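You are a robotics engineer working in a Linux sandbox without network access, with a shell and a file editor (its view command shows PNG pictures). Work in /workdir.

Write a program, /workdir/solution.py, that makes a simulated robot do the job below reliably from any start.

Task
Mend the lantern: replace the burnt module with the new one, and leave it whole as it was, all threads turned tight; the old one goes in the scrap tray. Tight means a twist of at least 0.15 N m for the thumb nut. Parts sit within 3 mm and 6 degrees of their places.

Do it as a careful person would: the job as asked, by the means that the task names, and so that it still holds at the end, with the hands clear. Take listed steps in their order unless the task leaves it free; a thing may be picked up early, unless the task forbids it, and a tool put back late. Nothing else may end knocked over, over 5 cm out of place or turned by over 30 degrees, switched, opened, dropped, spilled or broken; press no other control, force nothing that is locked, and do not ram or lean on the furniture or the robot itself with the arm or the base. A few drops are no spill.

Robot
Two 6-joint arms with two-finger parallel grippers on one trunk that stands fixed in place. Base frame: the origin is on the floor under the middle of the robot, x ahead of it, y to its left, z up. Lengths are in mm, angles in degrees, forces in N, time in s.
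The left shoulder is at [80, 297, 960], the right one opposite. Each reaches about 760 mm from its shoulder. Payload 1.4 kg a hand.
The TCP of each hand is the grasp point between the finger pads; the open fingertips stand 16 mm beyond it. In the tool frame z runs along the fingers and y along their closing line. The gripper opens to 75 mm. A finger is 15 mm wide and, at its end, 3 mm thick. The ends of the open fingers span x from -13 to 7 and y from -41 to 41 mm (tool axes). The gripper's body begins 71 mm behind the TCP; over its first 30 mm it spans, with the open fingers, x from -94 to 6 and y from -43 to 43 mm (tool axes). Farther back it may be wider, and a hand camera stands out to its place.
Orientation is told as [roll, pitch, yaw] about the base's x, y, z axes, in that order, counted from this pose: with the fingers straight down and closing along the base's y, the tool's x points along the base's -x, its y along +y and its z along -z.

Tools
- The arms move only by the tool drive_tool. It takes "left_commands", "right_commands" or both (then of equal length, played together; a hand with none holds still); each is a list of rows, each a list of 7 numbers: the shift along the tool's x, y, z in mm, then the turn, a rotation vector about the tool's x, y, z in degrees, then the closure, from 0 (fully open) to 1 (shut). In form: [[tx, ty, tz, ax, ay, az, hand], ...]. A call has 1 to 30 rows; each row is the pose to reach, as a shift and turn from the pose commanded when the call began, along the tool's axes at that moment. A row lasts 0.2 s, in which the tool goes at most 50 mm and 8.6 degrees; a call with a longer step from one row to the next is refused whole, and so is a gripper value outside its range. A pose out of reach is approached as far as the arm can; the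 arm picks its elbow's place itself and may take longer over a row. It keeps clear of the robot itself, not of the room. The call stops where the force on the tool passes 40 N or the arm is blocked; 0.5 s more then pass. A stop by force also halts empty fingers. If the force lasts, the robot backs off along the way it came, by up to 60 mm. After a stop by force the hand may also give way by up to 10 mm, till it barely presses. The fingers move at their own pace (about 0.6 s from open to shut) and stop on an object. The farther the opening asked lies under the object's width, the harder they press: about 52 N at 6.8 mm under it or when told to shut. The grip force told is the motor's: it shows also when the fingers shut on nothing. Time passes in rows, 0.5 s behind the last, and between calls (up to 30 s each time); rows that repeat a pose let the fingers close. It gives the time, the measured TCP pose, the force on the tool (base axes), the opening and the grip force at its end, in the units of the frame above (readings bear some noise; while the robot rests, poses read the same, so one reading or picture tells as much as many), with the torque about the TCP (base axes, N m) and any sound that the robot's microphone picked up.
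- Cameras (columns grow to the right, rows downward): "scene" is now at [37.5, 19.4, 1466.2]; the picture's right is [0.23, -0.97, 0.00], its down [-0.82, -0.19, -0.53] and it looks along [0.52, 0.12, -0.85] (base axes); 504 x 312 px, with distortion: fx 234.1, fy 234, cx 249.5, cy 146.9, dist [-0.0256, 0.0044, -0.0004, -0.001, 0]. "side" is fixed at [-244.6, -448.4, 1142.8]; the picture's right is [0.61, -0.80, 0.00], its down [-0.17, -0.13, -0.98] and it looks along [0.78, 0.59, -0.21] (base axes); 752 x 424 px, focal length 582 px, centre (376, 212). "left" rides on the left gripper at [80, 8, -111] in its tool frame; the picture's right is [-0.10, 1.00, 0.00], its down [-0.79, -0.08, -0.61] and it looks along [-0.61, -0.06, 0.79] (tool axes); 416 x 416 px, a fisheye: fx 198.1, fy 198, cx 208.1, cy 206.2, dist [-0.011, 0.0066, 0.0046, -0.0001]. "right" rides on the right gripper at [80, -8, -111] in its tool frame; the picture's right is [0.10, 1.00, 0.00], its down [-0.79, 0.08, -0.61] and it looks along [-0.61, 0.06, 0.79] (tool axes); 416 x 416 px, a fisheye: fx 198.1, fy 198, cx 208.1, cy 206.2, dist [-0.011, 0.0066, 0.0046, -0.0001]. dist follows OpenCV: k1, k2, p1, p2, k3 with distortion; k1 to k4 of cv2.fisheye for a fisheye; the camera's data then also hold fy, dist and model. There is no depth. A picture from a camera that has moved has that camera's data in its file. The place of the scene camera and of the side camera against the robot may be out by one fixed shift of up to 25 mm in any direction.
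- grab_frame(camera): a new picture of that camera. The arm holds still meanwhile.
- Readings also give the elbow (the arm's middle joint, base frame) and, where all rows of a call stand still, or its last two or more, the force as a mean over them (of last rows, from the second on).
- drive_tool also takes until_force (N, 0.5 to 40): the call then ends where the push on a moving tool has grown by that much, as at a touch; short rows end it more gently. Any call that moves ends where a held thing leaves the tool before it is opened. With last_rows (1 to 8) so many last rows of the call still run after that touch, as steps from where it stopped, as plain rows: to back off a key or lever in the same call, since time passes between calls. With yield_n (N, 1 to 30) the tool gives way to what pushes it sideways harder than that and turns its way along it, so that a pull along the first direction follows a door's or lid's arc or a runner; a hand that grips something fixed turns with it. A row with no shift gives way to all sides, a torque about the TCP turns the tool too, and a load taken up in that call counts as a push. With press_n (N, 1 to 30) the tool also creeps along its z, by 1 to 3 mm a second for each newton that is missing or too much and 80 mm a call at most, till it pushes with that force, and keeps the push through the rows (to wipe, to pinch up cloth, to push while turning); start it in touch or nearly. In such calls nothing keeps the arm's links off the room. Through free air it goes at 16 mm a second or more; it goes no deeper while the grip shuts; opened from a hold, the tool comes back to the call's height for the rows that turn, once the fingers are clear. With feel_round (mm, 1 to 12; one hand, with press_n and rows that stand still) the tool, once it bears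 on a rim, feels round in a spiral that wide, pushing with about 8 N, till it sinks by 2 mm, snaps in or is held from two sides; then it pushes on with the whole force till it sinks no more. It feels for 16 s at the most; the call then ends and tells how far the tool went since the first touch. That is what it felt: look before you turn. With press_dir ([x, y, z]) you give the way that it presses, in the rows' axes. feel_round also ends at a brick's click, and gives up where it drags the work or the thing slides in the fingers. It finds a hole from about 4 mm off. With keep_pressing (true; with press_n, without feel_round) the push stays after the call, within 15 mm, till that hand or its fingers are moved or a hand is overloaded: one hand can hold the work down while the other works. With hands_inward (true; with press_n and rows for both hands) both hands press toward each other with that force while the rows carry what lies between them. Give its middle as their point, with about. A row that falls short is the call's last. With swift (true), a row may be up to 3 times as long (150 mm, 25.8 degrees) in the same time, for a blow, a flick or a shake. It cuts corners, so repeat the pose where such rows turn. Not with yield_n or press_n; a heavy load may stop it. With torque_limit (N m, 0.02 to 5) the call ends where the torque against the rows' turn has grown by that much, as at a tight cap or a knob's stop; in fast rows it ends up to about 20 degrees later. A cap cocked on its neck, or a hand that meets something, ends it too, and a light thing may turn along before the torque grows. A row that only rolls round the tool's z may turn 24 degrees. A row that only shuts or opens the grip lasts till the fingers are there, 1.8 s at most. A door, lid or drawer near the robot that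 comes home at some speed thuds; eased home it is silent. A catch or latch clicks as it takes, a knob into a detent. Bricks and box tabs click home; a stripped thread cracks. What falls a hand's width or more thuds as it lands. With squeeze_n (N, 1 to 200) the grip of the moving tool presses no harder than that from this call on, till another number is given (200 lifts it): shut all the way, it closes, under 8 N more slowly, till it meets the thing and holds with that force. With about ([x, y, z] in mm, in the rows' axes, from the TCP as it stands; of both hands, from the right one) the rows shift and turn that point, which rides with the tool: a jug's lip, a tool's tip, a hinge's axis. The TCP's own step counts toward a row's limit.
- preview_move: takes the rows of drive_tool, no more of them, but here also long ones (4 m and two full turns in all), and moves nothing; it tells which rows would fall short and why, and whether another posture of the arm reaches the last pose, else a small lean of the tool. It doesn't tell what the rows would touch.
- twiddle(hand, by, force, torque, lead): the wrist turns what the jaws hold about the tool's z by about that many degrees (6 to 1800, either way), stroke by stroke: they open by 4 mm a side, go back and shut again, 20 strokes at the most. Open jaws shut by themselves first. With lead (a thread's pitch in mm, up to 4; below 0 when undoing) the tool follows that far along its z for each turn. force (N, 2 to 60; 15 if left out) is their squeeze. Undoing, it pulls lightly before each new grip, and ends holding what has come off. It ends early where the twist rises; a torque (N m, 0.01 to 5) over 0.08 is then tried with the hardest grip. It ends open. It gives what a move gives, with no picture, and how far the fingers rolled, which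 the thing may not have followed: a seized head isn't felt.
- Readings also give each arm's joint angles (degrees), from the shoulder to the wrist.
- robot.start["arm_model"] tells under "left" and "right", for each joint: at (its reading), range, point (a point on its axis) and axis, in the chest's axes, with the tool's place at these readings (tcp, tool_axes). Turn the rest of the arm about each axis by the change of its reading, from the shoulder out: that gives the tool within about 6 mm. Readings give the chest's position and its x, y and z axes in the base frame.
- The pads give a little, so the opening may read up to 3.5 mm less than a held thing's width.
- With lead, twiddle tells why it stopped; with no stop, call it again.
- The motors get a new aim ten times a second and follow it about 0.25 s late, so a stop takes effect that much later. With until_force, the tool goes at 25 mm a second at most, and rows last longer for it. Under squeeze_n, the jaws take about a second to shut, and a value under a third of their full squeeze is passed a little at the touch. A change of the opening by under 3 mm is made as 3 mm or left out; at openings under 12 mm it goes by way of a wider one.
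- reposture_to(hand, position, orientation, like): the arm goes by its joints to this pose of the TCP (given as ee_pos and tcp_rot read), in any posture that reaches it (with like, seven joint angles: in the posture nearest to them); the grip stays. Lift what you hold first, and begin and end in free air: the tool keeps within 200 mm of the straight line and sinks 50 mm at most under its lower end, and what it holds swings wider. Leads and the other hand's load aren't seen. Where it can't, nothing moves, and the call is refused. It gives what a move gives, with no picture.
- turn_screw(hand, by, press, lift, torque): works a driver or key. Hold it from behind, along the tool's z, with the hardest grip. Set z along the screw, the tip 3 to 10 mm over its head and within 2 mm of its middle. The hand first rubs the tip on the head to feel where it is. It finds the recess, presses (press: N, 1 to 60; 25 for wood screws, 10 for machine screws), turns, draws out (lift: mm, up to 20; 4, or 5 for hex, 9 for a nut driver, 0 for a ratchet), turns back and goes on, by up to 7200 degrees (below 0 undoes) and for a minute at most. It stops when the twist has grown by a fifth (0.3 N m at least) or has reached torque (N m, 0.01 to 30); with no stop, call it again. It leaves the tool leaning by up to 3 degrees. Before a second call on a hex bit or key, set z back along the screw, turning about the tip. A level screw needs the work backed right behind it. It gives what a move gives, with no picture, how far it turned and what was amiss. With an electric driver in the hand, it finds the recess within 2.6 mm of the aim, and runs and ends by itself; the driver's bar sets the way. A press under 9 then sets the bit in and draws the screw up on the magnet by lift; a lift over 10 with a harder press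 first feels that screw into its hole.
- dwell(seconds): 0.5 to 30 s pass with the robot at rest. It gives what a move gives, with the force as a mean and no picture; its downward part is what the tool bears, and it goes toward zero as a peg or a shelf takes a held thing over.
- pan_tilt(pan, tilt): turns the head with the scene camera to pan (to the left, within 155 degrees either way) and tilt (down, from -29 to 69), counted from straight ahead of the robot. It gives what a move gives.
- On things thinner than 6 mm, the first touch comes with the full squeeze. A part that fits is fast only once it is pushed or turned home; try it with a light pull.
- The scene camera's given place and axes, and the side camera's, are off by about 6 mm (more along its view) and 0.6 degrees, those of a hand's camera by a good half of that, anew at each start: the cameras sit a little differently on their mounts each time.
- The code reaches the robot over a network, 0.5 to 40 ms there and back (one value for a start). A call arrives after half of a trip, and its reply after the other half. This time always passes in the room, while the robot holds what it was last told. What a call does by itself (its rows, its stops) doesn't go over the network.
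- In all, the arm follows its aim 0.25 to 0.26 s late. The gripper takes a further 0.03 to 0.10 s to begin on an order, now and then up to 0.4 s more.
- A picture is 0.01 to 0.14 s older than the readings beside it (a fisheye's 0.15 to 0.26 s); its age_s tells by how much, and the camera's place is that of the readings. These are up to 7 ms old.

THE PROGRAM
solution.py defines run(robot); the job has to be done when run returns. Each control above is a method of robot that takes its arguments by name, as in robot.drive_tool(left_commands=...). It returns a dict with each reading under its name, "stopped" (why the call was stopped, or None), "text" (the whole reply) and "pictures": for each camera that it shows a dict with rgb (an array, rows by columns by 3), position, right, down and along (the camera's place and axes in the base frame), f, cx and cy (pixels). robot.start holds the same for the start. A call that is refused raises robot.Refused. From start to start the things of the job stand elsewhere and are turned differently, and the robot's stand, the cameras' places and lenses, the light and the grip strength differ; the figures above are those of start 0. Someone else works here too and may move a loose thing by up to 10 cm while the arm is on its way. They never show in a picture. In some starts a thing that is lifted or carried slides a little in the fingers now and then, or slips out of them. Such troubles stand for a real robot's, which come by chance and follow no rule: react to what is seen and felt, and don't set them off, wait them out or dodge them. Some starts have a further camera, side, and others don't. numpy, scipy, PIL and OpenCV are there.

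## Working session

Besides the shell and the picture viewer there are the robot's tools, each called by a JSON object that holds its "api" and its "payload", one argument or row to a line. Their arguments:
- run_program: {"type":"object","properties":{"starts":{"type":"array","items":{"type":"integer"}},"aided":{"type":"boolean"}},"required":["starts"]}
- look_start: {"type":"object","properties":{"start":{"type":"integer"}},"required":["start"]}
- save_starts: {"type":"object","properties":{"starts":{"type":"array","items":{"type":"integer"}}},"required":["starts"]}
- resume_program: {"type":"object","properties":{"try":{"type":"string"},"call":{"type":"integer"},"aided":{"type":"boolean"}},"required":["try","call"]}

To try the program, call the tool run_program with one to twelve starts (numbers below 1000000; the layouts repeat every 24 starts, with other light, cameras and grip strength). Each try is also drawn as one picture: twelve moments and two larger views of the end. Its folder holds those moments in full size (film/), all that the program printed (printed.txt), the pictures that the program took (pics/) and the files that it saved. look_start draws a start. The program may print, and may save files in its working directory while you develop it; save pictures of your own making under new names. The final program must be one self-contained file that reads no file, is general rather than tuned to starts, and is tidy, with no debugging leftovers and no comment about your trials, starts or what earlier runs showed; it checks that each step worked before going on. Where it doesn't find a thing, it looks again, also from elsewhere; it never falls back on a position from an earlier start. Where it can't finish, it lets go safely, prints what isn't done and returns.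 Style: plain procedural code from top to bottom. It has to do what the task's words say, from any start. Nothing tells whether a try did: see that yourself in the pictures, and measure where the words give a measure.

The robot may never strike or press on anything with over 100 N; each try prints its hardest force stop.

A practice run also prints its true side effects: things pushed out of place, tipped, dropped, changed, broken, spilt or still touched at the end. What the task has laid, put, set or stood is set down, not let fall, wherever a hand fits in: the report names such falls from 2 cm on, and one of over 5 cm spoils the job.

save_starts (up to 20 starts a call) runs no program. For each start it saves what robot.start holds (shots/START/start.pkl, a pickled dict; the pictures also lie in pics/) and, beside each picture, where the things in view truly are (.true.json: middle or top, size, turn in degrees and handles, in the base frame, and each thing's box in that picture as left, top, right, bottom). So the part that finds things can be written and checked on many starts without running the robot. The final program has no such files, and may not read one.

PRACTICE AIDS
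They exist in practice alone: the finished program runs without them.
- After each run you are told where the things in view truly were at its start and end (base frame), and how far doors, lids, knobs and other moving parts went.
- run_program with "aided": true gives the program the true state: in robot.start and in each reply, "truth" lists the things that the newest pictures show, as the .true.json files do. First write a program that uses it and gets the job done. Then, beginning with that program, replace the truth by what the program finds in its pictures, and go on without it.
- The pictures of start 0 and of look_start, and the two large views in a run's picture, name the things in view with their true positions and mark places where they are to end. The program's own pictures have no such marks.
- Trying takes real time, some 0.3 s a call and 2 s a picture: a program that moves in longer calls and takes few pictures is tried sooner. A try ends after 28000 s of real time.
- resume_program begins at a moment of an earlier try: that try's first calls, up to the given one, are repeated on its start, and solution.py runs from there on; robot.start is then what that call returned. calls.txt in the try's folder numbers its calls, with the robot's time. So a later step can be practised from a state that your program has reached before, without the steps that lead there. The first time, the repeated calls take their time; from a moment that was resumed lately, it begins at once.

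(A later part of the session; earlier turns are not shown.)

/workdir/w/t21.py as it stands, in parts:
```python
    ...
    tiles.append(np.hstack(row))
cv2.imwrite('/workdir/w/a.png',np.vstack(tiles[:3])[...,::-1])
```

{"api": "run_program", "payload": {
  "starts": [212,213,214,215,216,217,218,219,220,221,222,223]
}}

```text
start 212: the program ran to its end; ended at 1047 s after 663 calls; force stops 0; side effects: none; picture: runs/054_start212/film.png
truly, at the start (base frame, mm): lantern base middle [528.0, 209.0, 804.0], turned -138.0 degrees; new module middle [376.0, -39.0, 760.0], turned 169.0 degrees; cone reflector middle [528.0, 209.0, 811.0], turned -138.0 degrees; lantern globe middle [528.0, 209.0, 818.0], turned -138.0 degrees; lantern hood middle [528.0, 209.0, 860.0], turned -138.0 degrees; thumb nut middle [563.0, 240.0, 863.0], turned -138.0 degrees; thumb nut middle [493.0, 177.0, 863.0], turned -138.0 degrees; burnt module middle [528.0, 209.0, 812.0], turned -138.0 degrees; scrap tray top [539.0, 51.0, 744.0], turned 164.0 degrees; scrap tray middle [539.0, 51.0, 753.0], turned 164.0 degrees; round lens middle [335.0, 520.0, 745.0], turned -90.0 degrees; wide reflector middle [425.0, 510.0, 751.0], turned -90.0 degrees; torch bezel middle [515.0, 490.0, 750.0], turned -90.0 degrees
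truly, at the end (base frame, mm): lantern base middle [529.0, 199.0, 804.0], turned -138.0 degrees; new module middle [529.0, 198.0, 812.0], turned 42.0 degrees; cone reflector middle [529.0, 198.0, 811.0], turned -141.0 degrees; lantern globe middle [529.0, 199.0, 818.0], turned -138.0 degrees; lantern hood middle [529.0, 199.0, 860.0], turned -138.0 degrees; thumb nut middle [564.0, 230.0, 863.0], turned -144.0 degrees; thumb nut middle [494.0, 167.0, 863.0], turned -112.0 degrees; burnt module middle [542.0, 50.0, 764.0], turned -21.0 degrees; scrap tray top [539.0, 51.0, 744.0], turned 164.0 degrees; round lens middle [335.0, 520.0, 745.0], turned -90.0 degrees; wide reflector middle [425.0, 510.0, 751.0], turned -90.0 degrees; torch head middle [495.0, 590.0, 761.0], turned -90.0 degrees; torch bezel middle [515.0, 490.0, 750.0], turned -90.0 degrees
The lantern is mended.

start 213: the program ran to its end; ended at 1015 s after 643 calls; force stops 0; side effects: none; picture: runs/054_start213/film.png
truly, at the start (base frame, mm): lantern base middle [483.0, -52.0, 804.0], turned -25.0 degrees; new module middle [345.0, 85.0, 760.0], turned 165.0 degrees; cone reflector middle [483.0, -52.0, 811.0], turned -25.0 degrees; lantern globe middle [483.0, -52.0, 818.0], turned -25.0 degrees; lantern hood middle [483.0, -52.0, 860.0], turned -25.0 degrees; thumb nut middle [440.0, -32.0, 863.0], turned -25.0 degrees; thumb nut middle [526.0, -72.0, 863.0], turned -25.0 degrees; burnt module middle [483.0, -52.0, 812.0], turned -25.0 degrees; scrap tray top [515.0, -220.0, 744.0], turned -90.0 degrees; scrap tray middle [515.0, -220.0, 753.0], turned -90.0 degrees
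truly, at the end (base frame, mm): lantern base middle [467.0, -57.0, 804.0], turned -25.0 degrees; new module middle [467.0, -58.0, 812.0], turned 156.0 degrees; cone reflector middle [466.0, -58.0, 811.0], turned -26.0 degrees; lantern globe middle [467.0, -57.0, 818.0], turned -24.0 degrees; lantern hood middle [467.0, -57.0, 860.0], turned -25.0 degrees; thumb nut middle [424.0, -38.0, 863.0], turned -36.0 degrees; thumb nut middle [510.0, -77.0, 863.0], turned -42.0 degrees; burnt module middle [501.0, -222.0, 764.0], turned -172.0 degrees; scrap tray top [515.0, -220.0, 744.0], turned -90.0 degrees; round lens middle [335.0, 470.0, 745.0], turned -90.0 degrees; wide reflector middle [425.0, 460.0, 751.0], turned -90.0 degrees; torch head middle [495.0, 540.0, 761.0], turned -90.0 degrees; torch bezel middle [515.0, 440.0, 750.0], turned -90.0 degrees; tail cap middle [325.0, 810.0, 755.0], turned -78.0 degrees
The lantern is mended.

start 214: the program ran to its end; ended at 978 s after 629 calls; force stops 0; side effects: none; picture: runs/054_start214/film.png
truly, at the start (base frame, mm): lantern base middle [386.0, 221.0, 804.0], turned -123.0 degrees; new module middle [443.0, 415.0, 760.0], turned -163.0 degrees; cone reflector middle [386.0, 221.0, 811.0], turned -123.0 degrees; lantern globe middle [386.0, 221.0, 818.0], turned -123.0 degrees; lantern hood middle [386.0, 221.0, 860.0], turned -123.0 degrees; thumb nut middle [412.0, 260.0, 863.0], turned -123.0 degrees; thumb nut middle [361.0, 181.0, 863.0], turned -123.0 degrees; burnt module middle [386.0, 221.0, 812.0], turned -123.0 degrees; scrap tray top [397.0, 40.0, 744.0], turned 96.0 degrees; scrap tray middle [397.0, 40.0, 753.0], turned 96.0 degrees; leaflet middle [648.0, 98.0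, 873.0], turned -92.0 degrees
truly, at the end (base frame, mm): lantern base middle [387.0, 211.0, 804.0], turned -127.0 degrees; new module middle [387.0, 211.0, 812.0], turned 53.0 degrees; cone reflector middle [387.0, 211.0, 811.0], turned -127.0 degrees; lantern globe middle [387.0, 211.0, 818.0], turned -126.0 degrees; lantern hood middle [387.0, 211.0, 860.0], turned -127.0 degrees; thumb nut middle [416.0, 248.0, 863.0], turned 141.0 degrees; thumb nut middle [359.0, 173.0, 863.0], turned -157.0 degrees; burnt module middle [401.0, 37.0, 764.0], turned -38.0 degrees; scrap tray top [397.0, 40.0, 744.0], turned 96.0 degrees; round lens middle [285.0, 670.0, 745.0], turned -90.0 degrees; wide reflector middle [375.0, 660.0, 751.0], turned -90.0 degrees; torch bezel middle [465.0, 640.0, 750.0], turned -90.0 degrees; torch head middle [445.0, 740.0, 761.0], turned -90.0 degrees
The lantern is mended.

start 215: the program ran to its end; ended at 985 s after 627 calls; force stops 0; side effects: none; picture: runs/054_start215/film.png
truly, at the start (base frame, mm): lantern base middle [363.0, -35.0, 804.0], turned -84.0 degrees; new module middle [298.0, -318.0, 760.0], turned -138.0 degrees; cone reflector middle [363.0, -35.0, 811.0], turned -84.0 degrees; lantern globe middle [363.0, -35.0, 818.0], turned -84.0 degrees; lantern hood middle [363.0, -35.0, 860.0], turned -84.0 degrees; thumb nut middle [358.0, 12.0, 863.0], turned -84.0 degrees; thumb nut middle [368.0, -82.0, 863.0], turned -84.0 degrees; burnt module middle [363.0, -35.0, 812.0], turned -84.0 degrees; scrap tray top [404.0, -262.0, 744.0], turned 90.0 degrees; scrap tray middle [404.0, -262.0, 753.0], turned 90.0 degrees
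truly, at the end (base frame, mm): lantern base middle [368.0, -36.0, 804.0], turned -86.0 degrees; new module middle [368.0, -37.0, 812.0], turned -85.0 degrees; cone reflector middle [368.0, -37.0, 811.0], turned -85.0 degrees; lantern globe middle [369.0, -36.0, 818.0], turned -83.0 degrees; lantern hood middle [369.0, -36.0, 860.0], turned -86.0 degrees; thumb nut middle [365.0, 10.0, 863.0], turned -87.0 degrees; thumb nut middle [372.0, -83.0, 863.0], turned -173.0 degrees; burnt module middle [406.0, -263.0, 764.0], turned 5.0 degrees; scrap tray top [404.0, -262.0, 744.0], turned 90.0 degrees; scrap tray middle [404.0, -262.0, 753.0], turned 90.0 degrees
The lantern is mended.

start 216: the program ran to its end; ended at 975 s after 620 calls; force stops 0; side effects: none; picture: runs/054_start216/film.png
truly, at the start (base frame, mm): lantern base middle [429.0, 232.0, 804.0], turned -31.0 degrees; new module middle [556.0, 151.0, 760.0], turned 125.0 degrees; cone reflector middle [429.0, 232.0, 811.0], turned -31.0 degrees; lantern globe middle [429.0, 232.0, 818.0], turned -31.0 degrees; lantern hood middle [429.0, 232.0, 860.0], turned -31.0 degrees; thumb nut middle [389.0, 256.0, 863.0], turned -31.0 degrees; thumb nut middle [469.0, 207.0, 863.0], turned -31.0 degrees; burnt module middle [429.0, 232.0, 812.0], turned -31.0 degrees; scrap tray top [544.0, 12.0, 744.0], turned -176.0 degrees; scrap tray middle [544.0, 12.0, 753.0], turned -176.0 degrees; round lens middle [435.0, 620.0, 745.0], turned -90.0 degrees; wide reflector middle [525.0, 610.0, 751.0], turned -90.0 degrees
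truly, at the end (base frame, mm): lantern base middle [433.0, 230.0, 804.0], turned -30.0 degrees; new module middle [433.0, 230.0, 812.0], turned 150.0 degrees; cone reflector middle [432.0, 230.0, 811.0], turned -28.0 degrees; lantern globe middle [432.0, 230.0, 818.0], turned -29.0 degrees; lantern hood middle [432.0, 230.0, 860.0], turned -30.0 degrees; thumb nut middle [392.0, 254.0, 863.0], turned -29.0 degrees; thumb nut middle [473.0, 207.0, 863.0], turned 8.0 degrees; burnt module middle [547.0, 8.0, 764.0], turned -172.0 degrees; scrap tray top [544.0, 12.0, 744.0], turned -176.0 degrees; round lens middle [435.0, 620.0, 745.0], turned -90.0 degrees; wide reflector middle [525.0, 610.0, 751.0], turned -90.0 degrees
The lantern is mended.

start 217: the program ran to its end; ended at 993 s after 640 calls; force stops 0; side effects: none; picture: runs/054_start217/film.png
truly, at the start (base frame, mm): lantern base middle [451.0, 111.0, 804.0], turned -46.0 degrees; new module middle [409.0, -118.0, 760.0], turned -117.0 degrees; cone reflector middle [451.0, 111.0, 811.0], turned -46.0 degrees; lantern globe middle [451.0, 111.0, 818.0], turned -46.0 degrees; lantern hood middle [451.0, 111.0, 860.0], turned -46.0 degrees; thumb nut middle [418.0, 145.0, 863.0], turned -46.0 degrees; thumb nut middle [483.0, 77.0, 863.0], turned -46.0 degrees; burnt module middle [451.0, 111.0, 812.0], turned -46.0 degrees; scrap tray top [515.0, -170.0, 744.0], turned -90.0 degrees; scrap tray middle [515.0, -170.0, 753.0], turned -90.0 degrees
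truly, at the end (base frame, mm): lantern base middle [447.0, 100.0, 804.0], turned -50.0 degrees; new module middle [447.0, 99.0, 812.0], turned -50.0 degrees; cone reflector middle [447.0, 99.0, 811.0], turned -46.0 degrees; lantern globe middle [446.0, 100.0, 818.0], turned -45.0 degrees; lantern hood middle [446.0, 100.0, 860.0], turned -49.0 degrees; thumb nut middle [416.0, 135.0, 863.0], turned -21.0 degrees; thumb nut middle [477.0, 64.0, 863.0], turned -61.0 degrees; burnt module middle [518.0, -171.0, 764.0], turned -165.0 degrees; scrap tray top [515.0, -170.0, 744.0], turned -90.0 degrees; round lens middle [335.0, 520.0, 745.0], turned -90.0 degrees; wide reflector middle [425.0, 510.0, 751.0], turned -90.0 degrees; torch head middle [495.0, 590.0, 761.0], turned -90.0 degrees; torch bezel middle [515.0, 490.0, 750.0], turned -90.0 degrees
The lantern is mended.

start 218: the program ran to its end; ended at 993 s after 640 calls; force stops 0; side effects: none; picture: runs/054_start218/film.png
truly, at the start (base frame, mm): lantern base middle [503.0, 239.0, 804.0], turned -75.0 degrees; new module middle [399.0, 11.0, 760.0], turned 108.0 degrees; cone reflector middle [503.0, 239.0, 811.0], turned -75.0 degrees; lantern globe middle [503.0, 239.0, 818.0], turned -75.0 degrees; lantern hood middle [503.0, 239.0, 860.0], turned -75.0 degrees; thumb nut middle [490.0, 284.0, 863.0], turned -75.0 degrees; thumb nut middle [515.0, 193.0, 863.0], turned -75.0 degrees; burnt module middle [503.0, 239.0, 812.0], turned -75.0 degrees; scrap tray top [543.0, 27.0, 744.0], turned 15.0 degrees; scrap tray middle [543.0, 27.0, 753.0], turned 15.0 degrees; round lens middle [385.0, 620.0, 745.0], turned -90.0 degrees
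truly, at the end (base frame, mm): lantern base middle [504.0, 245.0, 804.0], turned -69.0 degrees; new module middle [505.0, 245.0, 812.0], turned 111.0 degrees; cone reflector middle [505.0, 245.0, 811.0], turned -70.0 degrees; lantern globe middle [504.0, 245.0, 818.0], turned -71.0 degrees; lantern hood middle [504.0, 246.0, 860.0], turned -70.0 degrees; thumb nut middle [488.0, 289.0, 863.0], turned -88.0 degrees; thumb nut middle [521.0, 201.0, 863.0], turned -55.0 degrees; burnt module middle [544.0, 23.0, 764.0], turned -36.0 degrees; scrap tray top [543.0, 27.0, 744.0], turned 15.0 degrees; round lens middle [385.0, 620.0, 745.0], turned -90.0 degrees; wide reflector middle [475.0, 610.0, 751.0], turned -90.0 degrees; torch bezel middle [565.0, 590.0, 750.0], turned -90.0 degrees
The lantern is mended.

start 219: the program ran to its end; ended at 973 s after 612 calls; force stops 0; side effects: none; picture: runs/054_start219/film.png
truly, at the start (base frame, mm): lantern base middle [524.0, 231.0, 804.0], turned -73.0 degrees; new module middle [490.0, 413.0, 760.0], turned 74.0 degrees; cone reflector middle [524.0, 231.0, 811.0], turned -73.0 degrees; lantern globe middle [524.0, 231.0, 818.0], turned -73.0 degrees; lantern hood middle [524.0, 231.0, 860.0], turned -73.0 degrees; thumb nut middle [511.0, 276.0, 863.0], turned -73.0 degrees; thumb nut middle [538.0, 186.0, 863.0], turned -73.0 degrees; burnt module middle [524.0, 231.0, 812.0], turned -73.0 degrees; scrap tray top [294.0, 192.0, 744.0], turned -39.0 degrees; scrap tray middle [294.0, 192.0, 753.0], turned -39.0 degrees; wide reflector middle [375.0, 660.0, 751.0], turned -90.0 degrees; round lens middle [285.0, 670.0, 745.0], turned -90.0 degrees; torch bezel middle [465.0, 640.0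, 750.0], turned -90.0 degrees
truly, at the end (base frame, mm): lantern base middle [520.0, 235.0, 804.0], turned -74.0 degrees; new module middle [520.0, 234.0, 812.0], turned 106.0 degrees; cone reflector middle [520.0, 234.0, 811.0], turned -73.0 degrees; lantern globe middle [519.0, 235.0, 818.0], turned -73.0 degrees; lantern hood middle [520.0, 235.0, 860.0], turned -74.0 degrees; thumb nut middle [507.0, 280.0, 863.0], turned -81.0 degrees; thumb nut middle [533.0, 190.0, 863.0], turned -70.0 degrees; burnt module middle [294.0, 190.0, 764.0], turned 154.0 degrees; scrap tray top [294.0, 192.0, 744.0], turned -39.0 degrees; round lens middle [285.0, 670.0, 745.0], turned -90.0 degrees; wide reflector middle [375.0, 660.0, 751.0], turned -90.0 degrees; torch bezel middle [465.0, 640.0, 750.0], turned -90.0 degrees; scrap tray middle [294.0, 192.0, 753.0], turned -39.0 degrees; torch head middle [445.0, 740.0, 761.0], turned -90.0 degrees
The lantern is mended.

start 220: the program ran to its end; ended at 962 s after 592 calls; force stops 0; side effects: none; picture: runs/054_start220/film.png
truly, at the start (base frame, mm): lantern base middle [391.0, 115.0, 804.0], turned -54.0 degrees; new module middle [506.0, 78.0, 760.0], turned 95.0 degrees; cone reflector middle [391.0, 115.0, 811.0], turned -54.0 degrees; lantern globe middle [391.0, 115.0, 818.0], turned -54.0 degrees; lantern hood middle [391.0, 115.0, 860.0], turned -54.0 degrees; thumb nut middle [364.0, 153.0, 863.0], turned -54.0 degrees; thumb nut middle [419.0, 76.0, 863.0], turned -54.0 degrees; burnt module middle [391.0, 115.0, 812.0], turned -54.0 degrees; scrap tray top [353.0, -60.0, 744.0], turned -178.0 degrees; scrap tray middle [353.0, -60.0, 753.0], turned -178.0 degrees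; wide reflector middle [375.0, 560.0, 751.0], turned -90.0 degrees; torch bezel middle [465.0, 540.0, 750.0], turned -90.0 degrees; round lens middle [285.0, 570.0, 745.0], turned -90.0 degrees; leaflet middle [683.0, 53.0, 873.0], turned -86.0 degrees; torch head middle [445.0, 640.0, 761.0], turned -90.0 degrees
truly, at the end (base frame, mm): lantern base middle [391.0, 115.0, 804.0], turned -52.0 degrees; new module middle [392.0, 115.0, 812.0], turned 128.0 degrees; cone reflector middle [392.0, 116.0, 811.0], turned -52.0 degrees; lantern globe middle [391.0, 115.0, 818.0], turned -52.0 degrees; lantern hood middle [390.0, 115.0, 860.0], turned -52.0 degrees; thumb nut middle [362.0, 152.0, 863.0], turned -55.0 degrees; thumb nut middle [420.0, 78.0, 863.0], turned -55.0 degrees; burnt module middle [353.0, -63.0, 764.0], turned -56.0 degrees; scrap tray top [353.0, -60.0, 744.0], turned -177.0 degrees; round lens middle [285.0, 570.0, 745.0], turned -90.0 degrees; wide reflector middle [375.0, 560.0, 751.0], turned -90.0 degrees; torch bezel middle [465.0, 540.0, 750.0], turned -90.0 degrees; torch head middle [445.0, 640.0, 761.0], turned -90.0 degrees
The lantern is mended.

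start 221: the program ran to its end; ended at 1062 s after 671 calls; force stops 0; side effects: none; picture: runs/054_start221/film.png
truly, at the start (base frame, mm): lantern base middle [487.0, 50.0, 804.0], turned -62.0 degrees; new module middle [582.0, 242.0, 760.0], turned 156.0 degrees; cone reflector middle [487.0, 50.0, 811.0], turned -62.0 degrees; lantern globe middle [487.0, 50.0, 818.0], turned -62.0 degrees; lantern hood middle [487.0, 50.0, 860.0], turned -62.0 degrees; thumb nut middle [465.0, 91.0, 863.0], turned -62.0 degrees; thumb nut middle [509.0, 8.0, 863.0], turned -62.0 degrees; burnt module middle [487.0, 50.0, 812.0], turned -62.0 degrees; scrap tray top [615.0, -170.0, 744.0], turned -90.0 degrees
truly, at the end (base frame, mm): lantern base middle [481.0, 44.0, 804.0], turned -64.0 degrees; new module middle [480.0, 45.0, 812.0], turned 116.0 degrees; cone reflector middle [481.0, 45.0, 811.0], turned -64.0 degrees; lantern globe middle [481.0, 44.0, 818.0], turned -60.0 degrees; lantern hood middle [480.0, 44.0, 860.0], turned -64.0 degrees; thumb nut middle [460.0, 86.0, 863.0], turned -63.0 degrees; thumb nut middle [501.0, 2.0, 863.0], turned -51.0 degrees; burnt module middle [619.0, -171.0, 764.0], turned -87.0 degrees; scrap tray top [615.0, -170.0, 744.0], turned -90.0 degrees; round lens middle [435.0, 520.0, 745.0], turned -90.0 degrees; wide reflector middle [525.0, 510.0, 751.0], turned -90.0 degrees
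The lantern is mended.

start 222: the program ran to its end; ended at 990 s after 618 calls; force stops 0; side effects: none; picture: runs/054_start222/film.png
truly, at the start (base frame, mm): lantern base middle [503.0, 55.0, 804.0], turned -160.0 degrees; new module middle [486.0, 257.0, 760.0], turned -35.0 degrees; cone reflector middle [503.0, 55.0, 811.0], turned -160.0 degrees; lantern globe middle [503.0, 55.0, 818.0], turned -160.0 degrees; lantern hood middle [503.0, 55.0, 860.0], turned -160.0 degrees; thumb nut middle [547.0, 71.0, 863.0], turned -160.0 degrees; thumb nut middle [459.0, 39.0, 863.0], turned -160.0 degrees; burnt module middle [503.0, 55.0, 812.0], turned -160.0 degrees; scrap tray top [515.0, -170.0, 744.0], turned -90.0 degrees; scrap tray middle [515.0, -170.0, 753.0], turned -90.0 degrees
truly, at the end (base frame, mm): lantern base middle [503.0, 57.0, 804.0], turned -158.0 degrees; new module middle [503.0, 57.0, 812.0], turned -158.0 degrees; cone reflector middle [503.0, 58.0, 811.0], turned -158.0 degrees; lantern globe middle [503.0, 57.0, 818.0], turned -156.0 degrees; lantern hood middle [503.0, 57.0, 860.0], turned -158.0 degrees; thumb nut middle [547.0, 75.0, 863.0], turned 177.0 degrees; thumb nut middle [460.0, 40.0, 863.0], turned -138.0 degrees; burnt module middle [516.0, -173.0, 764.0], turned -107.0 degrees; scrap tray top [515.0, -170.0, 744.0], turned -90.0 degrees; round lens middle [335.0, 520.0, 745.0], turned -90.0 degrees; wide reflector middle [425.0, 510.0, 751.0], turned -90.0 degrees; torch head middle [495.0, 590.0, 761.0], turned -90.0 degrees; torch bezel middle [515.0, 490.0, 750.0], turned -90.0 degrees
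The lantern is mended.

start 223: the program ran to its end; ended at 1013 s after 655 calls; force stops 0; side effects: none; picture: runs/054_start223/film.png
truly, at the start (base frame, mm): lantern base middle [395.0, 180.0, 804.0], turned -110.0 degrees; new module middle [658.0, 299.0, 760.0], turned -52.0 degrees; cone reflector middle [395.0, 180.0, 811.0], turned -110.0 degrees; lantern globe middle [395.0, 180.0, 818.0], turned -110.0 degrees; lantern hood middle [395.0, 180.0, 860.0], turned -110.0 degrees; thumb nut middle [411.0, 225.0, 863.0], turned -110.0 degrees; thumb nut middle [379.0, 136.0, 863.0], turned -110.0 degrees; burnt module middle [395.0, 180.0, 812.0], turned -110.0 degrees; scrap tray top [605.0, 39.0, 744.0], turned 101.0 degrees; scrap tray middle [605.0, 39.0, 753.0], turned 101.0 degrees
truly, at the end (base frame, mm): lantern base middle [398.0, 184.0, 804.0], turned -109.0 degrees; new module middle [399.0, 184.0, 812.0], turned -109.0 degrees; cone reflector middle [399.0, 184.0, 811.0], turned -108.0 degrees; lantern globe middle [398.0, 184.0, 818.0], turned -107.0 degrees; lantern hood middle [398.0, 184.0, 860.0], turned -109.0 degrees; thumb nut middle [414.0, 229.0, 863.0], turned -113.0 degrees; thumb nut middle [383.0, 140.0, 863.0], turned -96.0 degrees; burnt module middle [599.0, 40.0, 764.0], turned -26.0 degrees; scrap tray top [605.0, 39.0, 744.0], turned 101.0 degrees; round lens middle [435.0, 620.0, 745.0], turned -90.0 degrees; wide reflector middle [525.0, 610.0, 751.0], turned -90.0 degrees
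The lantern is mended.
```

```bash
cd /workdir; cmp solution.py w/final_v2.py && cmp solution.py runs/054_start223/solution.py && echo "solution.py is the version that ran"; python3 w/lint.py; for d in runs/054_*; do echo $d $(cat $d/printed.txt); done; python3 - <<'E'
import glob,cv2,numpy as np
tiles=[]
for d in sorted(glob.glob('/workdir/runs/054_*')):
    f=sorted(glob.glob(d+'/film/*.png'))[-1]
    im=cv2.imread(f);h,w=im.shape[:2]
    im=cv2.resize(im[int(.2*h):int(.75*h),int(.25*w):int(.85*w)],(440,250),interpolation=cv2.INTER_CUBIC)
    cv2.putText(im,d[-3:],(5,20),0,0.7,(0,255,255),2);tiles.append(im)
cv2.imwrite('/workdir/w/a.png',np.vstack([np.hstack(tiles[i:i+3]) for i in range(0,12,3)]))
E
```

```text
solution.py is the version that ran
unused ['run'] dups []
undefined ['np', 'Rotation', 'cv2', 'chain', 'misses', 'fit_from', 'trouble']
attrs []
long []
dbg []
runs/054_start212 The lantern is mended.
runs/054_start213 The lantern is mended.
runs/054_start214 The lantern is mended.
runs/054_start215 The lantern is mended.
runs/054_start216 The lantern is mended.
runs/054_start217 The lantern is mended.
runs/054_start218 The lantern is mended.
runs/054_start219 The lantern is mended.
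runs/054_start220 The lantern is mended.
runs/054_start221 The lantern is mended.
runs/054_start222 The lantern is mended.
runs/054_start223 The lantern is mended.
```

View /workdir/w/a.png

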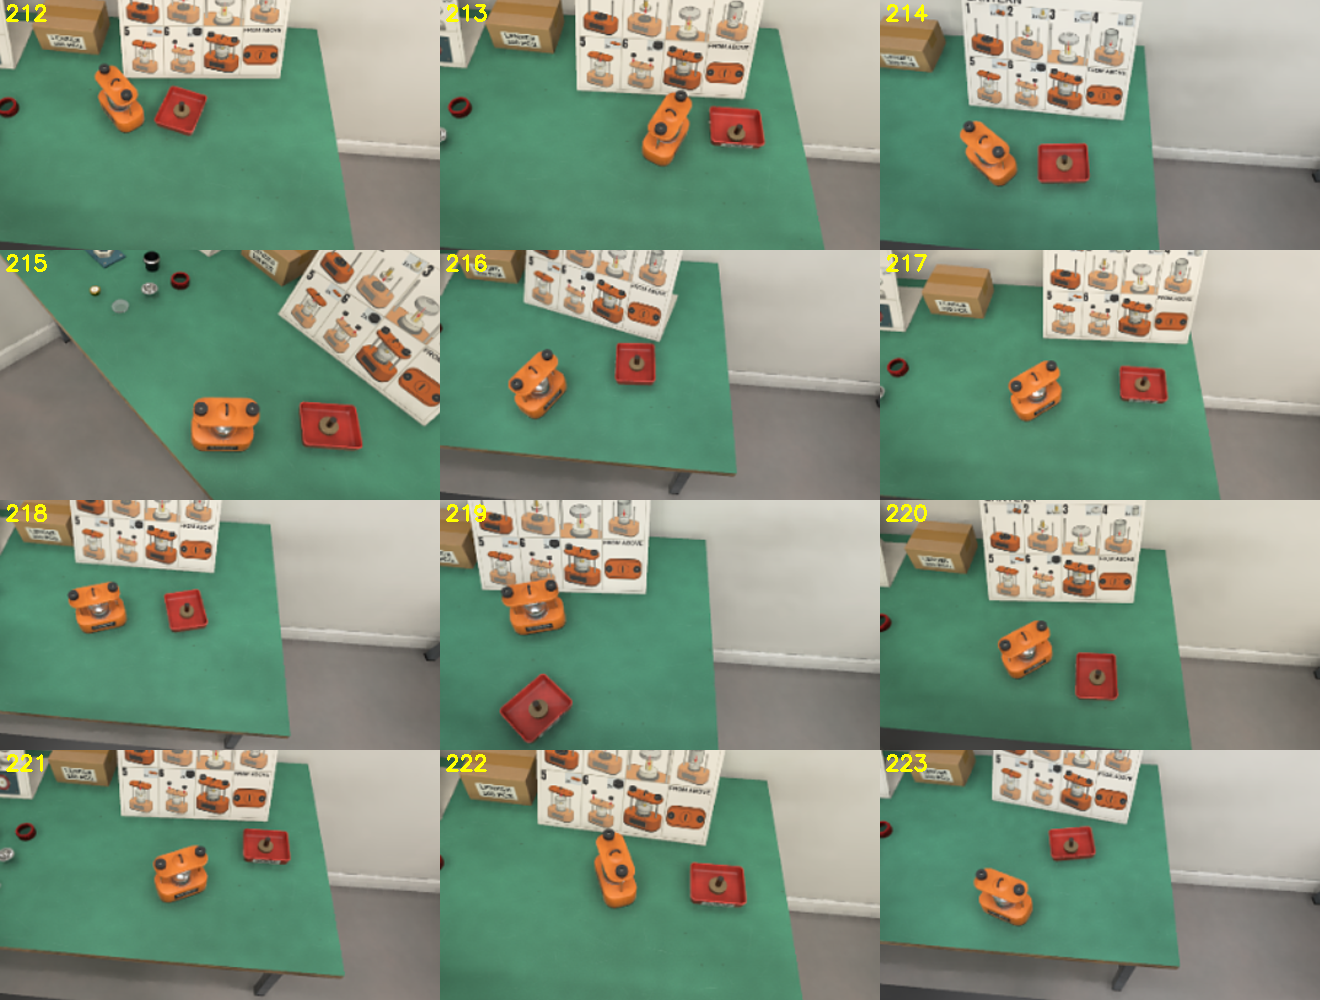

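{"api": "run_program", "payload": {
  "starts": [224,225,226,227,228,229,230,231,232,233,234,235]
}}

```text
start 224: the program ran to its end; ended at 976 s after 616 calls; force stops 0; side effects: none; picture: runs/055_start224/film.png
truly, at the start (base frame, mm): lantern base middle [316.0, -106.0, 804.0], turned -114.0 degrees; new module middle [526.0, 229.0, 760.0], turned 111.0 degrees; cone reflector middle [316.0, -106.0, 811.0], turned -114.0 degrees; lantern globe middle [316.0, -106.0, 818.0], turned -114.0 degrees; lantern hood middle [316.0, -106.0, 860.0], turned -114.0 degrees; thumb nut middle [335.0, -63.0, 863.0], turned -114.0 degrees; thumb nut middle [297.0, -149.0, 863.0], turned -114.0 degrees; burnt module middle [316.0, -106.0, 812.0], turned -114.0 degrees; scrap tray top [536.0, 43.0, 744.0], turned -73.0 degrees; scrap tray middle [536.0, 43.0, 753.0], turned -73.0 degrees
truly, at the end (base frame, mm): lantern base middle [312.0, -113.0, 804.0], turned -115.0 degrees; new module middle [312.0, -113.0, 812.0], turned 65.0 degrees; cone reflector middle [312.0, -112.0, 811.0], turned -113.0 degrees; lantern globe middle [312.0, -113.0, 818.0], turned -112.0 degrees; lantern hood middle [312.0, -112.0, 860.0], turned -115.0 degrees; thumb nut middle [332.0, -70.0, 863.0], turned -138.0 degrees; thumb nut middle [292.0, -155.0, 863.0], turned -132.0 degrees; burnt module middle [540.0, 39.0, 764.0], turned -28.0 degrees; scrap tray top [536.0, 43.0, 744.0], turned -73.0 degrees; round lens middle [335.0, 520.0, 745.0], turned -90.0 degrees; wide reflector middle [425.0, 510.0, 751.0], turned -90.0 degrees; torch head middle [495.0, 590.0, 761.0], turned -90.0 degrees; torch bezel middle [515.0, 490.0, 750.0], turned -90.0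 degrees
The lantern is mended.

start 225: the program ran to its end; ended at 1022 s after 636 calls; force stops 0; side effects: none; picture: runs/055_start225/film.png
truly, at the start (base frame, mm): lantern base middle [432.0, 107.0, 804.0], turned -61.0 degrees; new module middle [457.0, -25.0, 760.0], turned 123.0 degrees; cone reflector middle [432.0, 107.0, 811.0], turned -61.0 degrees; lantern globe middle [432.0, 107.0, 818.0], turned -61.0 degrees; lantern hood middle [432.0, 107.0, 860.0], turned -61.0 degrees; thumb nut middle [409.0, 148.0, 863.0], turned -61.0 degrees; thumb nut middle [455.0, 66.0, 863.0], turned -61.0 degrees; burnt module middle [432.0, 107.0, 812.0], turned -61.0 degrees; scrap tray top [565.0, -70.0, 744.0], turned -90.0 degrees; scrap tray middle [565.0, -70.0, 753.0], turned -90.0 degrees
truly, at the end (base frame, mm): lantern base middle [431.0, 95.0, 804.0], turned -63.0 degrees; new module middle [431.0, 95.0, 812.0], turned 118.0 degrees; cone reflector middle [430.0, 95.0, 811.0], turned -61.0 degrees; lantern globe middle [431.0, 95.0, 818.0], turned -63.0 degrees; lantern hood middle [431.0, 95.0, 860.0], turned -63.0 degrees; thumb nut middle [409.0, 136.0, 863.0], turned -65.0 degrees; thumb nut middle [452.0, 53.0, 863.0], turned -33.0 degrees; burnt module middle [577.0, -66.0, 764.0], turned -8.0 degrees; scrap tray top [565.0, -70.0, 744.0], turned -90.0 degrees; round lens middle [385.0, 620.0, 745.0], turned -90.0 degrees; wide reflector middle [475.0, 610.0, 751.0], turned -90.0 degrees; torch bezel middle [565.0, 590.0, 750.0], turned -90.0 degrees
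The lantern is mended.

start 226: the program ran to its end; ended at 1037 s after 643 calls; force stops 0; side effects: none; picture: runs/055_start226/film.png
truly, at the start (base frame, mm): lantern base middle [456.0, -72.0, 804.0], turned -85.0 degrees; new module middle [565.0, 202.0, 760.0], turned 45.0 degrees; cone reflector middle [456.0, -72.0, 811.0], turned -85.0 degrees; lantern globe middle [456.0, -72.0, 818.0], turned -85.0 degrees; lantern hood middle [456.0, -72.0, 860.0], turned -85.0 degrees; thumb nut middle [451.0, -25.0, 863.0], turned -85.0 degrees; thumb nut middle [460.0, -119.0, 863.0], turned -85.0 degrees; burnt module middle [456.0, -72.0, 812.0], turned -85.0 degrees; scrap tray top [615.0, -70.0, 744.0], turned -90.0 degrees; scrap tray middle [615.0, -70.0, 753.0], turned -90.0 degrees
truly, at the end (base frame, mm): lantern base middle [446.0, -73.0, 804.0], turned -87.0 degrees; new module middle [446.0, -73.0, 812.0], turned -86.0 degrees; cone reflector middle [446.0, -73.0, 811.0], turned -85.0 degrees; lantern globe middle [446.0, -73.0, 818.0], turned -83.0 degrees; lantern hood middle [446.0, -73.0, 860.0], turned -87.0 degrees; thumb nut middle [443.0, -26.0, 863.0], turned -85.0 degrees; thumb nut middle [449.0, -120.0, 863.0], turned -53.0 degrees; burnt module middle [609.0, -76.0, 764.0], turned -81.0 degrees; scrap tray top [615.0, -70.0, 744.0], turned -90.0 degrees; round lens middle [435.0, 620.0, 745.0], turned -90.0 degrees; wide reflector middle [525.0, 610.0, 751.0], turned -90.0 degrees
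The lantern is mended.

start 227: the program ran to its end; ended at 1029 s after 640 calls; force stops 0; side effects: none; picture: runs/055_start227/film.png
truly, at the start (base frame, mm): lantern base middle [496.0, 205.0, 804.0], turned -41.0 degrees; new module middle [415.0, -26.0, 760.0], turned -170.0 degrees; cone reflector middle [496.0, 205.0, 811.0], turned -41.0 degrees; lantern globe middle [496.0, 205.0, 818.0], turned -41.0 degrees; lantern hood middle [496.0, 205.0, 860.0], turned -41.0 degrees; thumb nut middle [461.0, 236.0, 863.0], turned -41.0 degrees; thumb nut middle [532.0, 174.0, 863.0], turned -41.0 degrees; burnt module middle [496.0, 205.0, 812.0], turned -41.0 degrees; scrap tray top [515.0, -170.0, 744.0], turned -90.0 degrees; round lens middle [335.0, 520.0, 745.0], turned -90.0 degrees; wide reflector middle [425.0, 510.0, 751.0], turned -90.0 degrees; scrap tray middle [515.0, -170.0, 753.0], turned -90.0 degrees; torch bezel middle [515.0, 490.0, 750.0], turned -90.0 degrees
truly, at the end (base frame, mm): lantern base middle [497.0, 197.0, 804.0], turned -41.0 degrees; new module middle [497.0, 197.0, 812.0], turned 139.0 degrees; cone reflector middle [496.0, 196.0, 811.0], turned -41.0 degrees; lantern globe middle [497.0, 197.0, 818.0], turned -42.0 degrees; lantern hood middle [497.0, 197.0, 860.0], turned -41.0 degrees; thumb nut middle [462.0, 228.0, 863.0], turned -37.0 degrees; thumb nut middle [532.0, 166.0, 863.0], turned -6.0 degrees; burnt module middle [519.0, -172.0, 764.0], turned -124.0 degrees; scrap tray top [515.0, -170.0, 744.0], turned -90.0 degrees; round lens middle [335.0, 520.0, 745.0], turned -90.0 degrees; wide reflector middle [425.0, 510.0, 751.0], turned -90.0 degrees; torch head middle [495.0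, 590.0, 761.0], turned -90.0 degrees; torch bezel middle [515.0, 490.0, 750.0], turned -90.0 degrees
The lantern is mended.

start 228: the program ran to its end; ended at 1024 s after 646 calls; force stops 0; side effects: none; picture: runs/055_start228/film.png
truly, at the start (base frame, mm): lantern base middle [442.0, -66.0, 804.0], turned -80.0 degrees; new module middle [581.0, 180.0, 760.0], turned -49.0 degrees; cone reflector middle [442.0, -66.0, 811.0], turned -80.0 degrees; lantern globe middle [442.0, -66.0, 818.0], turned -80.0 degrees; lantern hood middle [442.0, -66.0, 860.0], turned -80.0 degrees; thumb nut middle [434.0, -19.0, 863.0], turned -80.0 degrees; thumb nut middle [450.0, -112.0, 863.0], turned -80.0 degrees; burnt module middle [442.0, -66.0, 812.0], turned -80.0 degrees; scrap tray top [600.0, -46.0, 744.0], turned -179.0 degrees; scrap tray middle [600.0, -46.0, 753.0], turned -179.0 degrees
truly, at the end (base frame, mm): lantern base middle [439.0, -66.0, 804.0], turned -80.0 degrees; new module middle [439.0, -66.0, 812.0], turned -81.0 degrees; cone reflector middle [440.0, -66.0, 811.0], turned -82.0 degrees; lantern globe middle [440.0, -67.0, 818.0], turned -80.0 degrees; lantern hood middle [439.0, -66.0, 860.0], turned -80.0 degrees; thumb nut middle [431.0, -20.0, 863.0], turned -97.0 degrees; thumb nut middle [447.0, -113.0, 863.0], turned -54.0 degrees; burnt module middle [594.0, -40.0, 764.0], turned 28.0 degrees; scrap tray top [600.0, -46.0, 744.0], turned -179.0 degrees; round lens middle [435.0, 520.0, 745.0], turned -90.0 degrees; wide reflector middle [525.0, 510.0, 751.0], turned -90.0 degrees
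The lantern is mended.

start 229: the program ran to its end; ended at 1019 s after 661 calls; force stops 0; side effects: none; picture: runs/055_start229/film.png
truly, at the start (base frame, mm): lantern base middle [497.0, 82.0, 804.0], turned -121.0 degrees; new module middle [353.0, 184.0, 760.0], turned 91.0 degrees; cone reflector middle [497.0, 82.0, 811.0], turned -121.0 degrees; lantern globe middle [497.0, 82.0, 818.0], turned -121.0 degrees; lantern hood middle [497.0, 82.0, 860.0], turned -121.0 degrees; thumb nut middle [521.0, 123.0, 863.0], turned -121.0 degrees; thumb nut middle [473.0, 42.0, 863.0], turned -121.0 degrees; burnt module middle [497.0, 82.0, 812.0], turned -121.0 degrees; scrap tray top [465.0, -70.0, 744.0], turned -90.0 degrees; scrap tray middle [465.0, -70.0, 753.0], turned -90.0 degrees; leaflet middle [705.0, 120.0, 873.0], turned -92.0 degrees
truly, at the end (base frame, mm): lantern base middle [484.0, 68.0, 804.0], turned -125.0 degrees; new module middle [483.0, 68.0, 812.0], turned 55.0 degrees; cone reflector middle [484.0, 69.0, 811.0], turned -121.0 degrees; lantern globe middle [484.0, 69.0, 818.0], turned -120.0 degrees; lantern hood middle [484.0, 69.0, 860.0], turned -125.0 degrees; thumb nut middle [511.0, 107.0, 863.0], turned -155.0 degrees; thumb nut middle [457.0, 30.0, 863.0], turned -180.0 degrees; burnt module middle [468.0, -70.0, 764.0], turned -41.0 degrees; scrap tray top [465.0, -70.0, 744.0], turned -90.0 degrees; round lens middle [285.0, 620.0, 745.0], turned -90.0 degrees; wide reflector middle [375.0, 610.0, 751.0], turned -90.0 degrees; torch bezel middle [465.0, 590.0, 750.0], turned -90.0 degrees; torch head middle [445.0, 690.0, 761.0], turned -90.0 degrees
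The lantern is mended.

start 230: the program ran to its end; ended at 1041 s after 656 calls; force stops 0; side effects: none; picture: runs/055_start230/film.png
truly, at the start (base frame, mm): lantern base middle [453.0, 45.0, 804.0], turned -110.0 degrees; new module middle [546.0, 268.0, 760.0], turned 89.0 degrees; cone reflector middle [453.0, 45.0, 811.0], turned -110.0 degrees; lantern globe middle [453.0, 45.0, 818.0], turned -110.0 degrees; lantern hood middle [453.0, 45.0, 860.0], turned -110.0 degrees; thumb nut middle [469.0, 89.0, 863.0], turned -110.0 degrees; thumb nut middle [437.0, 1.0, 863.0], turned -110.0 degrees; burnt module middle [453.0, 45.0, 812.0], turned -110.0 degrees; scrap tray top [615.0, -170.0, 744.0], turned -90.0 degrees; scrap tray middle [615.0, -170.0, 753.0], turned -90.0 degrees
truly, at the end (base frame, mm): lantern base middle [450.0, 43.0, 804.0], turned -111.0 degrees; new module middle [450.0, 43.0, 812.0], turned 70.0 degrees; cone reflector middle [450.0, 43.0, 811.0], turned -108.0 degrees; lantern globe middle [450.0, 43.0, 818.0], turned -105.0 degrees; lantern hood middle [451.0, 43.0, 860.0], turned -111.0 degrees; thumb nut middle [467.0, 87.0, 863.0], turned -125.0 degrees; thumb nut middle [434.0, -1.0, 863.0], turned -124.0 degrees; burnt module middle [619.0, -172.0, 764.0], turned -67.0 degrees; scrap tray top [615.0, -170.0, 744.0], turned -90.0 degrees; round lens middle [435.0, 520.0, 745.0], turned -90.0 degrees; wide reflector middle [525.0, 510.0, 751.0], turned -90.0 degrees
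The lantern is mended.

start 231: the program ran to its end; ended at 1035 s after 646 calls; force stops 0; side effects: none; picture: runs/055_start231/film.png
truly, at the start (base frame, mm): lantern base middle [405.0, 71.0, 804.0], turned -99.0 degrees; new module middle [486.0, 385.0, 760.0], turned -112.0 degrees; cone reflector middle [405.0, 71.0, 811.0], turned -99.0 degrees; lantern globe middle [405.0, 71.0, 818.0], turned -99.0 degrees; lantern hood middle [405.0, 71.0, 860.0], turned -99.0 degrees; thumb nut middle [413.0, 118.0, 863.0], turned -99.0 degrees; thumb nut middle [398.0, 25.0, 863.0], turned -99.0 degrees; burnt module middle [405.0, 71.0, 812.0], turned -99.0 degrees; scrap tray top [565.0, -20.0, 744.0], turned -90.0 degrees; scrap tray middle [565.0, -20.0, 753.0], turned -90.0 degrees
truly, at the end (base frame, mm): lantern base middle [401.0, 64.0, 804.0], turned -100.0 degrees; new module middle [402.0, 64.0, 812.0], turned -100.0 degrees; cone reflector middle [401.0, 64.0, 811.0], turned -101.0 degrees; lantern globe middle [401.0, 63.0, 818.0], turned -101.0 degrees; lantern hood middle [400.0, 63.0, 860.0], turned -101.0 degrees; thumb nut middle [410.0, 110.0, 863.0], turned -102.0 degrees; thumb nut middle [393.0, 17.0, 863.0], turned -70.0 degrees; burnt module middle [570.0, -22.0, 764.0], turned -33.0 degrees; scrap tray top [565.0, -20.0, 744.0], turned -90.0 degrees; round lens middle [385.0, 670.0, 745.0], turned -90.0 degrees; wide reflector middle [475.0, 660.0, 751.0], turned -90.0 degrees
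The lantern is mended.

start 232: the program ran to its end; ended at 1065 s after 672 calls; force stops 0; side effects: none; picture: runs/055_start232/film.png
truly, at the start (base frame, mm): lantern base middle [515.0, 156.0, 804.0], turned -64.0 degrees; new module middle [697.0, 150.0, 760.0], turned -98.0 degrees; cone reflector middle [515.0, 156.0, 811.0], turned -64.0 degrees; lantern globe middle [515.0, 156.0, 818.0], turned -64.0 degrees; lantern hood middle [515.0, 156.0, 860.0], turned -64.0 degrees; thumb nut middle [494.0, 198.0, 863.0], turned -64.0 degrees; thumb nut middle [535.0, 114.0, 863.0], turned -64.0 degrees; burnt module middle [515.0, 156.0, 812.0], turned -64.0 degrees; scrap tray top [599.0, -30.0, 744.0], turned 161.0 degrees; scrap tray middle [599.0, -30.0, 753.0], turned 161.0 degrees
truly, at the end (base frame, mm): lantern base middle [516.0, 161.0, 804.0], turned -62.0 degrees; new module middle [516.0, 160.0, 812.0], turned -62.0 degrees; cone reflector middle [517.0, 161.0, 811.0], turned -59.0 degrees; lantern globe middle [515.0, 160.0, 818.0], turned -63.0 degrees; lantern hood middle [515.0, 160.0, 860.0], turned -63.0 degrees; thumb nut middle [494.0, 202.0, 863.0], turned -77.0 degrees; thumb nut middle [538.0, 119.0, 863.0], turned -54.0 degrees; burnt module middle [606.0, -32.0, 764.0], turned -32.0 degrees; scrap tray top [599.0, -30.0, 744.0], turned 161.0 degrees; round lens middle [485.0, 570.0, 745.0], turned -90.0 degrees; wide reflector middle [575.0, 560.0, 751.0], turned -90.0 degrees
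The lantern is mended.

start 233: the program ran to its end; ended at 1100 s after 686 calls; force stops 0; side effects: none; picture: runs/055_start233/film.png
truly, at the start (base frame, mm): lantern base middle [449.0, -9.0, 804.0], turned -95.0 degrees; new module middle [411.0, 108.0, 760.0], turned -164.0 degrees; cone reflector middle [449.0, -9.0, 811.0], turned -95.0 degrees; lantern globe middle [449.0, -9.0, 818.0], turned -95.0 degrees; lantern hood middle [449.0, -9.0, 860.0], turned -95.0 degrees; thumb nut middle [453.0, 37.0, 863.0], turned -95.0 degrees; thumb nut middle [445.0, -56.0, 863.0], turned -95.0 degrees; burnt module middle [449.0, -9.0, 812.0], turned -95.0 degrees; scrap tray top [618.0, -51.0, 744.0], turned 149.0 degrees; scrap tray middle [618.0, -51.0, 753.0], turned 149.0 degrees
truly, at the end (base frame, mm): lantern base middle [447.0, -13.0, 804.0], turned -95.0 degrees; new module middle [446.0, -13.0, 812.0], turned 85.0 degrees; cone reflector middle [447.0, -13.0, 811.0], turned -96.0 degrees; lantern globe middle [446.0, -13.0, 818.0], turned -90.0 degrees; lantern hood middle [446.0, -13.0, 860.0], turned -95.0 degrees; thumb nut middle [451.0, 34.0, 863.0], turned -97.0 degrees; thumb nut middle [443.0, -60.0, 863.0], turned -75.0 degrees; burnt module middle [624.0, -49.0, 764.0], turned -76.0 degrees; scrap tray top [618.0, -51.0, 744.0], turned 149.0 degrees; round lens middle [435.0, 520.0, 745.0], turned -90.0 degrees; wide reflector middle [525.0, 510.0, 751.0], turned -90.0 degrees
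Trouble: the new module was not found.
The lantern is mended.

start 234: the program ran to its end; ended at 962 s after 616 calls; force stops 0; side effects: none; picture: runs/055_start234/film.png
truly, at the start (base frame, mm): lantern base middle [391.0, 258.0, 804.0], turned -58.0 degrees; new module middle [383.0, 56.0, 760.0], turned 104.0 degrees; cone reflector middle [391.0, 258.0, 811.0], turned -58.0 degrees; lantern globe middle [391.0, 258.0, 818.0], turned -58.0 degrees; lantern hood middle [391.0, 258.0, 860.0], turned -58.0 degrees; thumb nut middle [366.0, 298.0, 863.0], turned -58.0 degrees; thumb nut middle [416.0, 218.0, 863.0], turned -58.0 degrees; burnt module middle [391.0, 258.0, 812.0], turned -58.0 degrees; scrap tray top [505.0, 48.0, 744.0], turned -142.0 degrees; wide reflector middle [375.0, 510.0, 751.0], turned -90.0 degrees; round lens middle [285.0, 520.0, 745.0], turned -90.0 degrees; torch bezel middle [465.0, 490.0, 750.0], turned -90.0 degrees; torch head middle [445.0, 590.0, 761.0], turned -90.0 degrees; scrap tray middle [505.0, 48.0, 753.0], turned -142.0 degrees
truly, at the end (base frame, mm): lantern base middle [398.0, 251.0, 804.0], turned -56.0 degrees; new module middle [398.0, 251.0, 812.0], turned 124.0 degrees; cone reflector middle [398.0, 251.0, 811.0], turned -57.0 degrees; lantern globe middle [398.0, 251.0, 818.0], turned -48.0 degrees; lantern hood middle [398.0, 251.0, 860.0], turned -55.0 degrees; thumb nut middle [371.0, 290.0, 863.0], turned -64.0 degrees; thumb nut middle [424.0, 212.0, 863.0], turned -19.0 degrees; burnt module middle [507.0, 45.0, 764.0], turned 149.0 degrees; scrap tray top [505.0, 48.0, 744.0], turned -142.0 degrees; round lens middle [285.0, 520.0, 745.0], turned -90.0 degrees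; wide reflector middle [375.0, 510.0, 751.0], turned -90.0 degrees; torch head middle [445.0, 590.0, 761.0], turned -90.0 degrees; torch bezel middle [465.0, 490.0, 750.0], turned -90.0 degrees
The lantern is mended.

start 235: the program ran to its end; ended at 994 s after 649 calls; force stops 0; side effects: none; picture: runs/055_start235/film.png
truly, at the start (base frame, mm): lantern base middle [479.0, 272.0, 804.0], turned -98.0 degrees; new module middle [623.0, 265.0, 760.0], turned 117.0 degrees; cone reflector middle [479.0, 272.0, 811.0], turned -98.0 degrees; lantern globe middle [479.0, 272.0, 818.0], turned -98.0 degrees; lantern hood middle [479.0, 272.0, 860.0], turned -98.0 degrees; thumb nut middle [486.0, 319.0, 863.0], turned -98.0 degrees; thumb nut middle [473.0, 226.0, 863.0], turned -98.0 degrees; burnt module middle [479.0, 272.0, 812.0], turned -98.0 degrees; scrap tray top [519.0, 91.0, 744.0], turned 129.0 degrees; scrap tray middle [519.0, 91.0, 753.0], turned 129.0 degrees
truly, at the end (base frame, mm): lantern base middle [483.0, 297.0, 804.0], turned -93.0 degrees; new module middle [483.0, 297.0, 812.0], turned 86.0 degrees; cone reflector middle [482.0, 298.0, 811.0], turned -91.0 degrees; lantern globe middle [482.0, 297.0, 818.0], turned -91.0 degrees; lantern hood middle [482.0, 297.0, 860.0], turned -94.0 degrees; thumb nut middle [486.0, 344.0, 863.0], turned -116.0 degrees; thumb nut middle [480.0, 250.0, 863.0], turned -81.0 degrees; burnt module middle [522.0, 88.0, 764.0], turned -28.0 degrees; scrap tray top [519.0, 91.0, 744.0], turned 129.0 degrees; round lens middle [435.0, 620.0, 745.0], turned -90.0 degrees; wide reflector middle [525.0, 610.0, 751.0], turned -90.0 degrees
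The lantern is mended.
```

```bash
cd /workdir; grep -n "grab_frame\|pan_tilt" runs/055_start233/calls.txt | head -34 | awk '{printf "%s %s %s; ", $1,$2,$4}'; echo; ls runs/055_start233/pics | grep png | head -26 | tr '\n' ' '; python3 - <<'E'
import glob,cv2,numpy as np
fs=sorted(glob.glob('/workdir/runs/055_start233/pics/*.png'))
fs=[f for f in fs if not f.split('/')[-1].startswith('000')][:20]
tiles=[]
for f in fs:
    im=cv2.imread(f);h,w=im.shape[:2];s=270/max(h,w)
    t=np.zeros((270,270,3),np.uint8);r=cv2.resize(im,None,fx=s,fy=s,interpolation=cv2.INTER_AREA);t[:r.shape[0],:r.shape[1]]=r
    cv2.putText(t,f.split('/')[-1][:-4],(3,262),0,0.55,(0,255,255),2);tiles.append(t)
while len(tiles)%5: tiles.append(np.zeros_like(tiles[0]))
cv2.imwrite('/workdir/w/a.png',np.vstack([np.hstack(tiles[i:i+5]) for i in range(0,len(tiles),5)]))
E
```

```text
5:5 11.5 pan_tilt; 6:6 11.5 grab_frame; 8:8 24.6 grab_frame; 10:10 33.1 grab_frame; 13:13 45.3 grab_frame; 15:15 50.1 pan_tilt; 16:16 50.1 grab_frame; 18:18 54.2 grab_frame; 20:20 59.6 pan_tilt; 21:21 59.6 grab_frame; 23:23 63.9 grab_frame; 25:25 69.6 pan_tilt; 26:26 69.6 grab_frame; 28:28 73.8 grab_frame; 30:30 79.2 pan_tilt; 31:31 79.2 grab_frame; 33:33 84.9 grab_frame; 35:35 86.9 grab_frame; 37:37 89.0 grab_frame; 46:46 101.8 grab_frame; 50:50 114.7 grab_frame; 54:54 130.4 grab_frame; 56:56 132.4 grab_frame; 58:58 134.3 grab_frame; 61:61 138.2 grab_frame; 64:64 145.3 grab_frame; 67:67 152.4 grab_frame; 70:70 159.5 grab_frame; 73:73 166.7 grab_frame; 76:76 173.8 grab_frame; 79:79 180.9 grab_frame; 82:82 187.9 grab_frame; 85:85 195.1 grab_frame; 88:88 202.2 grab_frame; 
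000_left.png 000_right.png 000_scene.png 000_side.png 007_scene.png 010_right.png 013_right.png 017_left.png 021_scene.png 023_left.png 027_scene.png 029_left.png 033_scene.png 035_left.png 039_scene.png 042_left.png 044_left.png 046_left.png 058_left.png 064_right.png 069_left.png 072_left.png 074_left.png 077_left.png 081_left.png 085_left.png 
```

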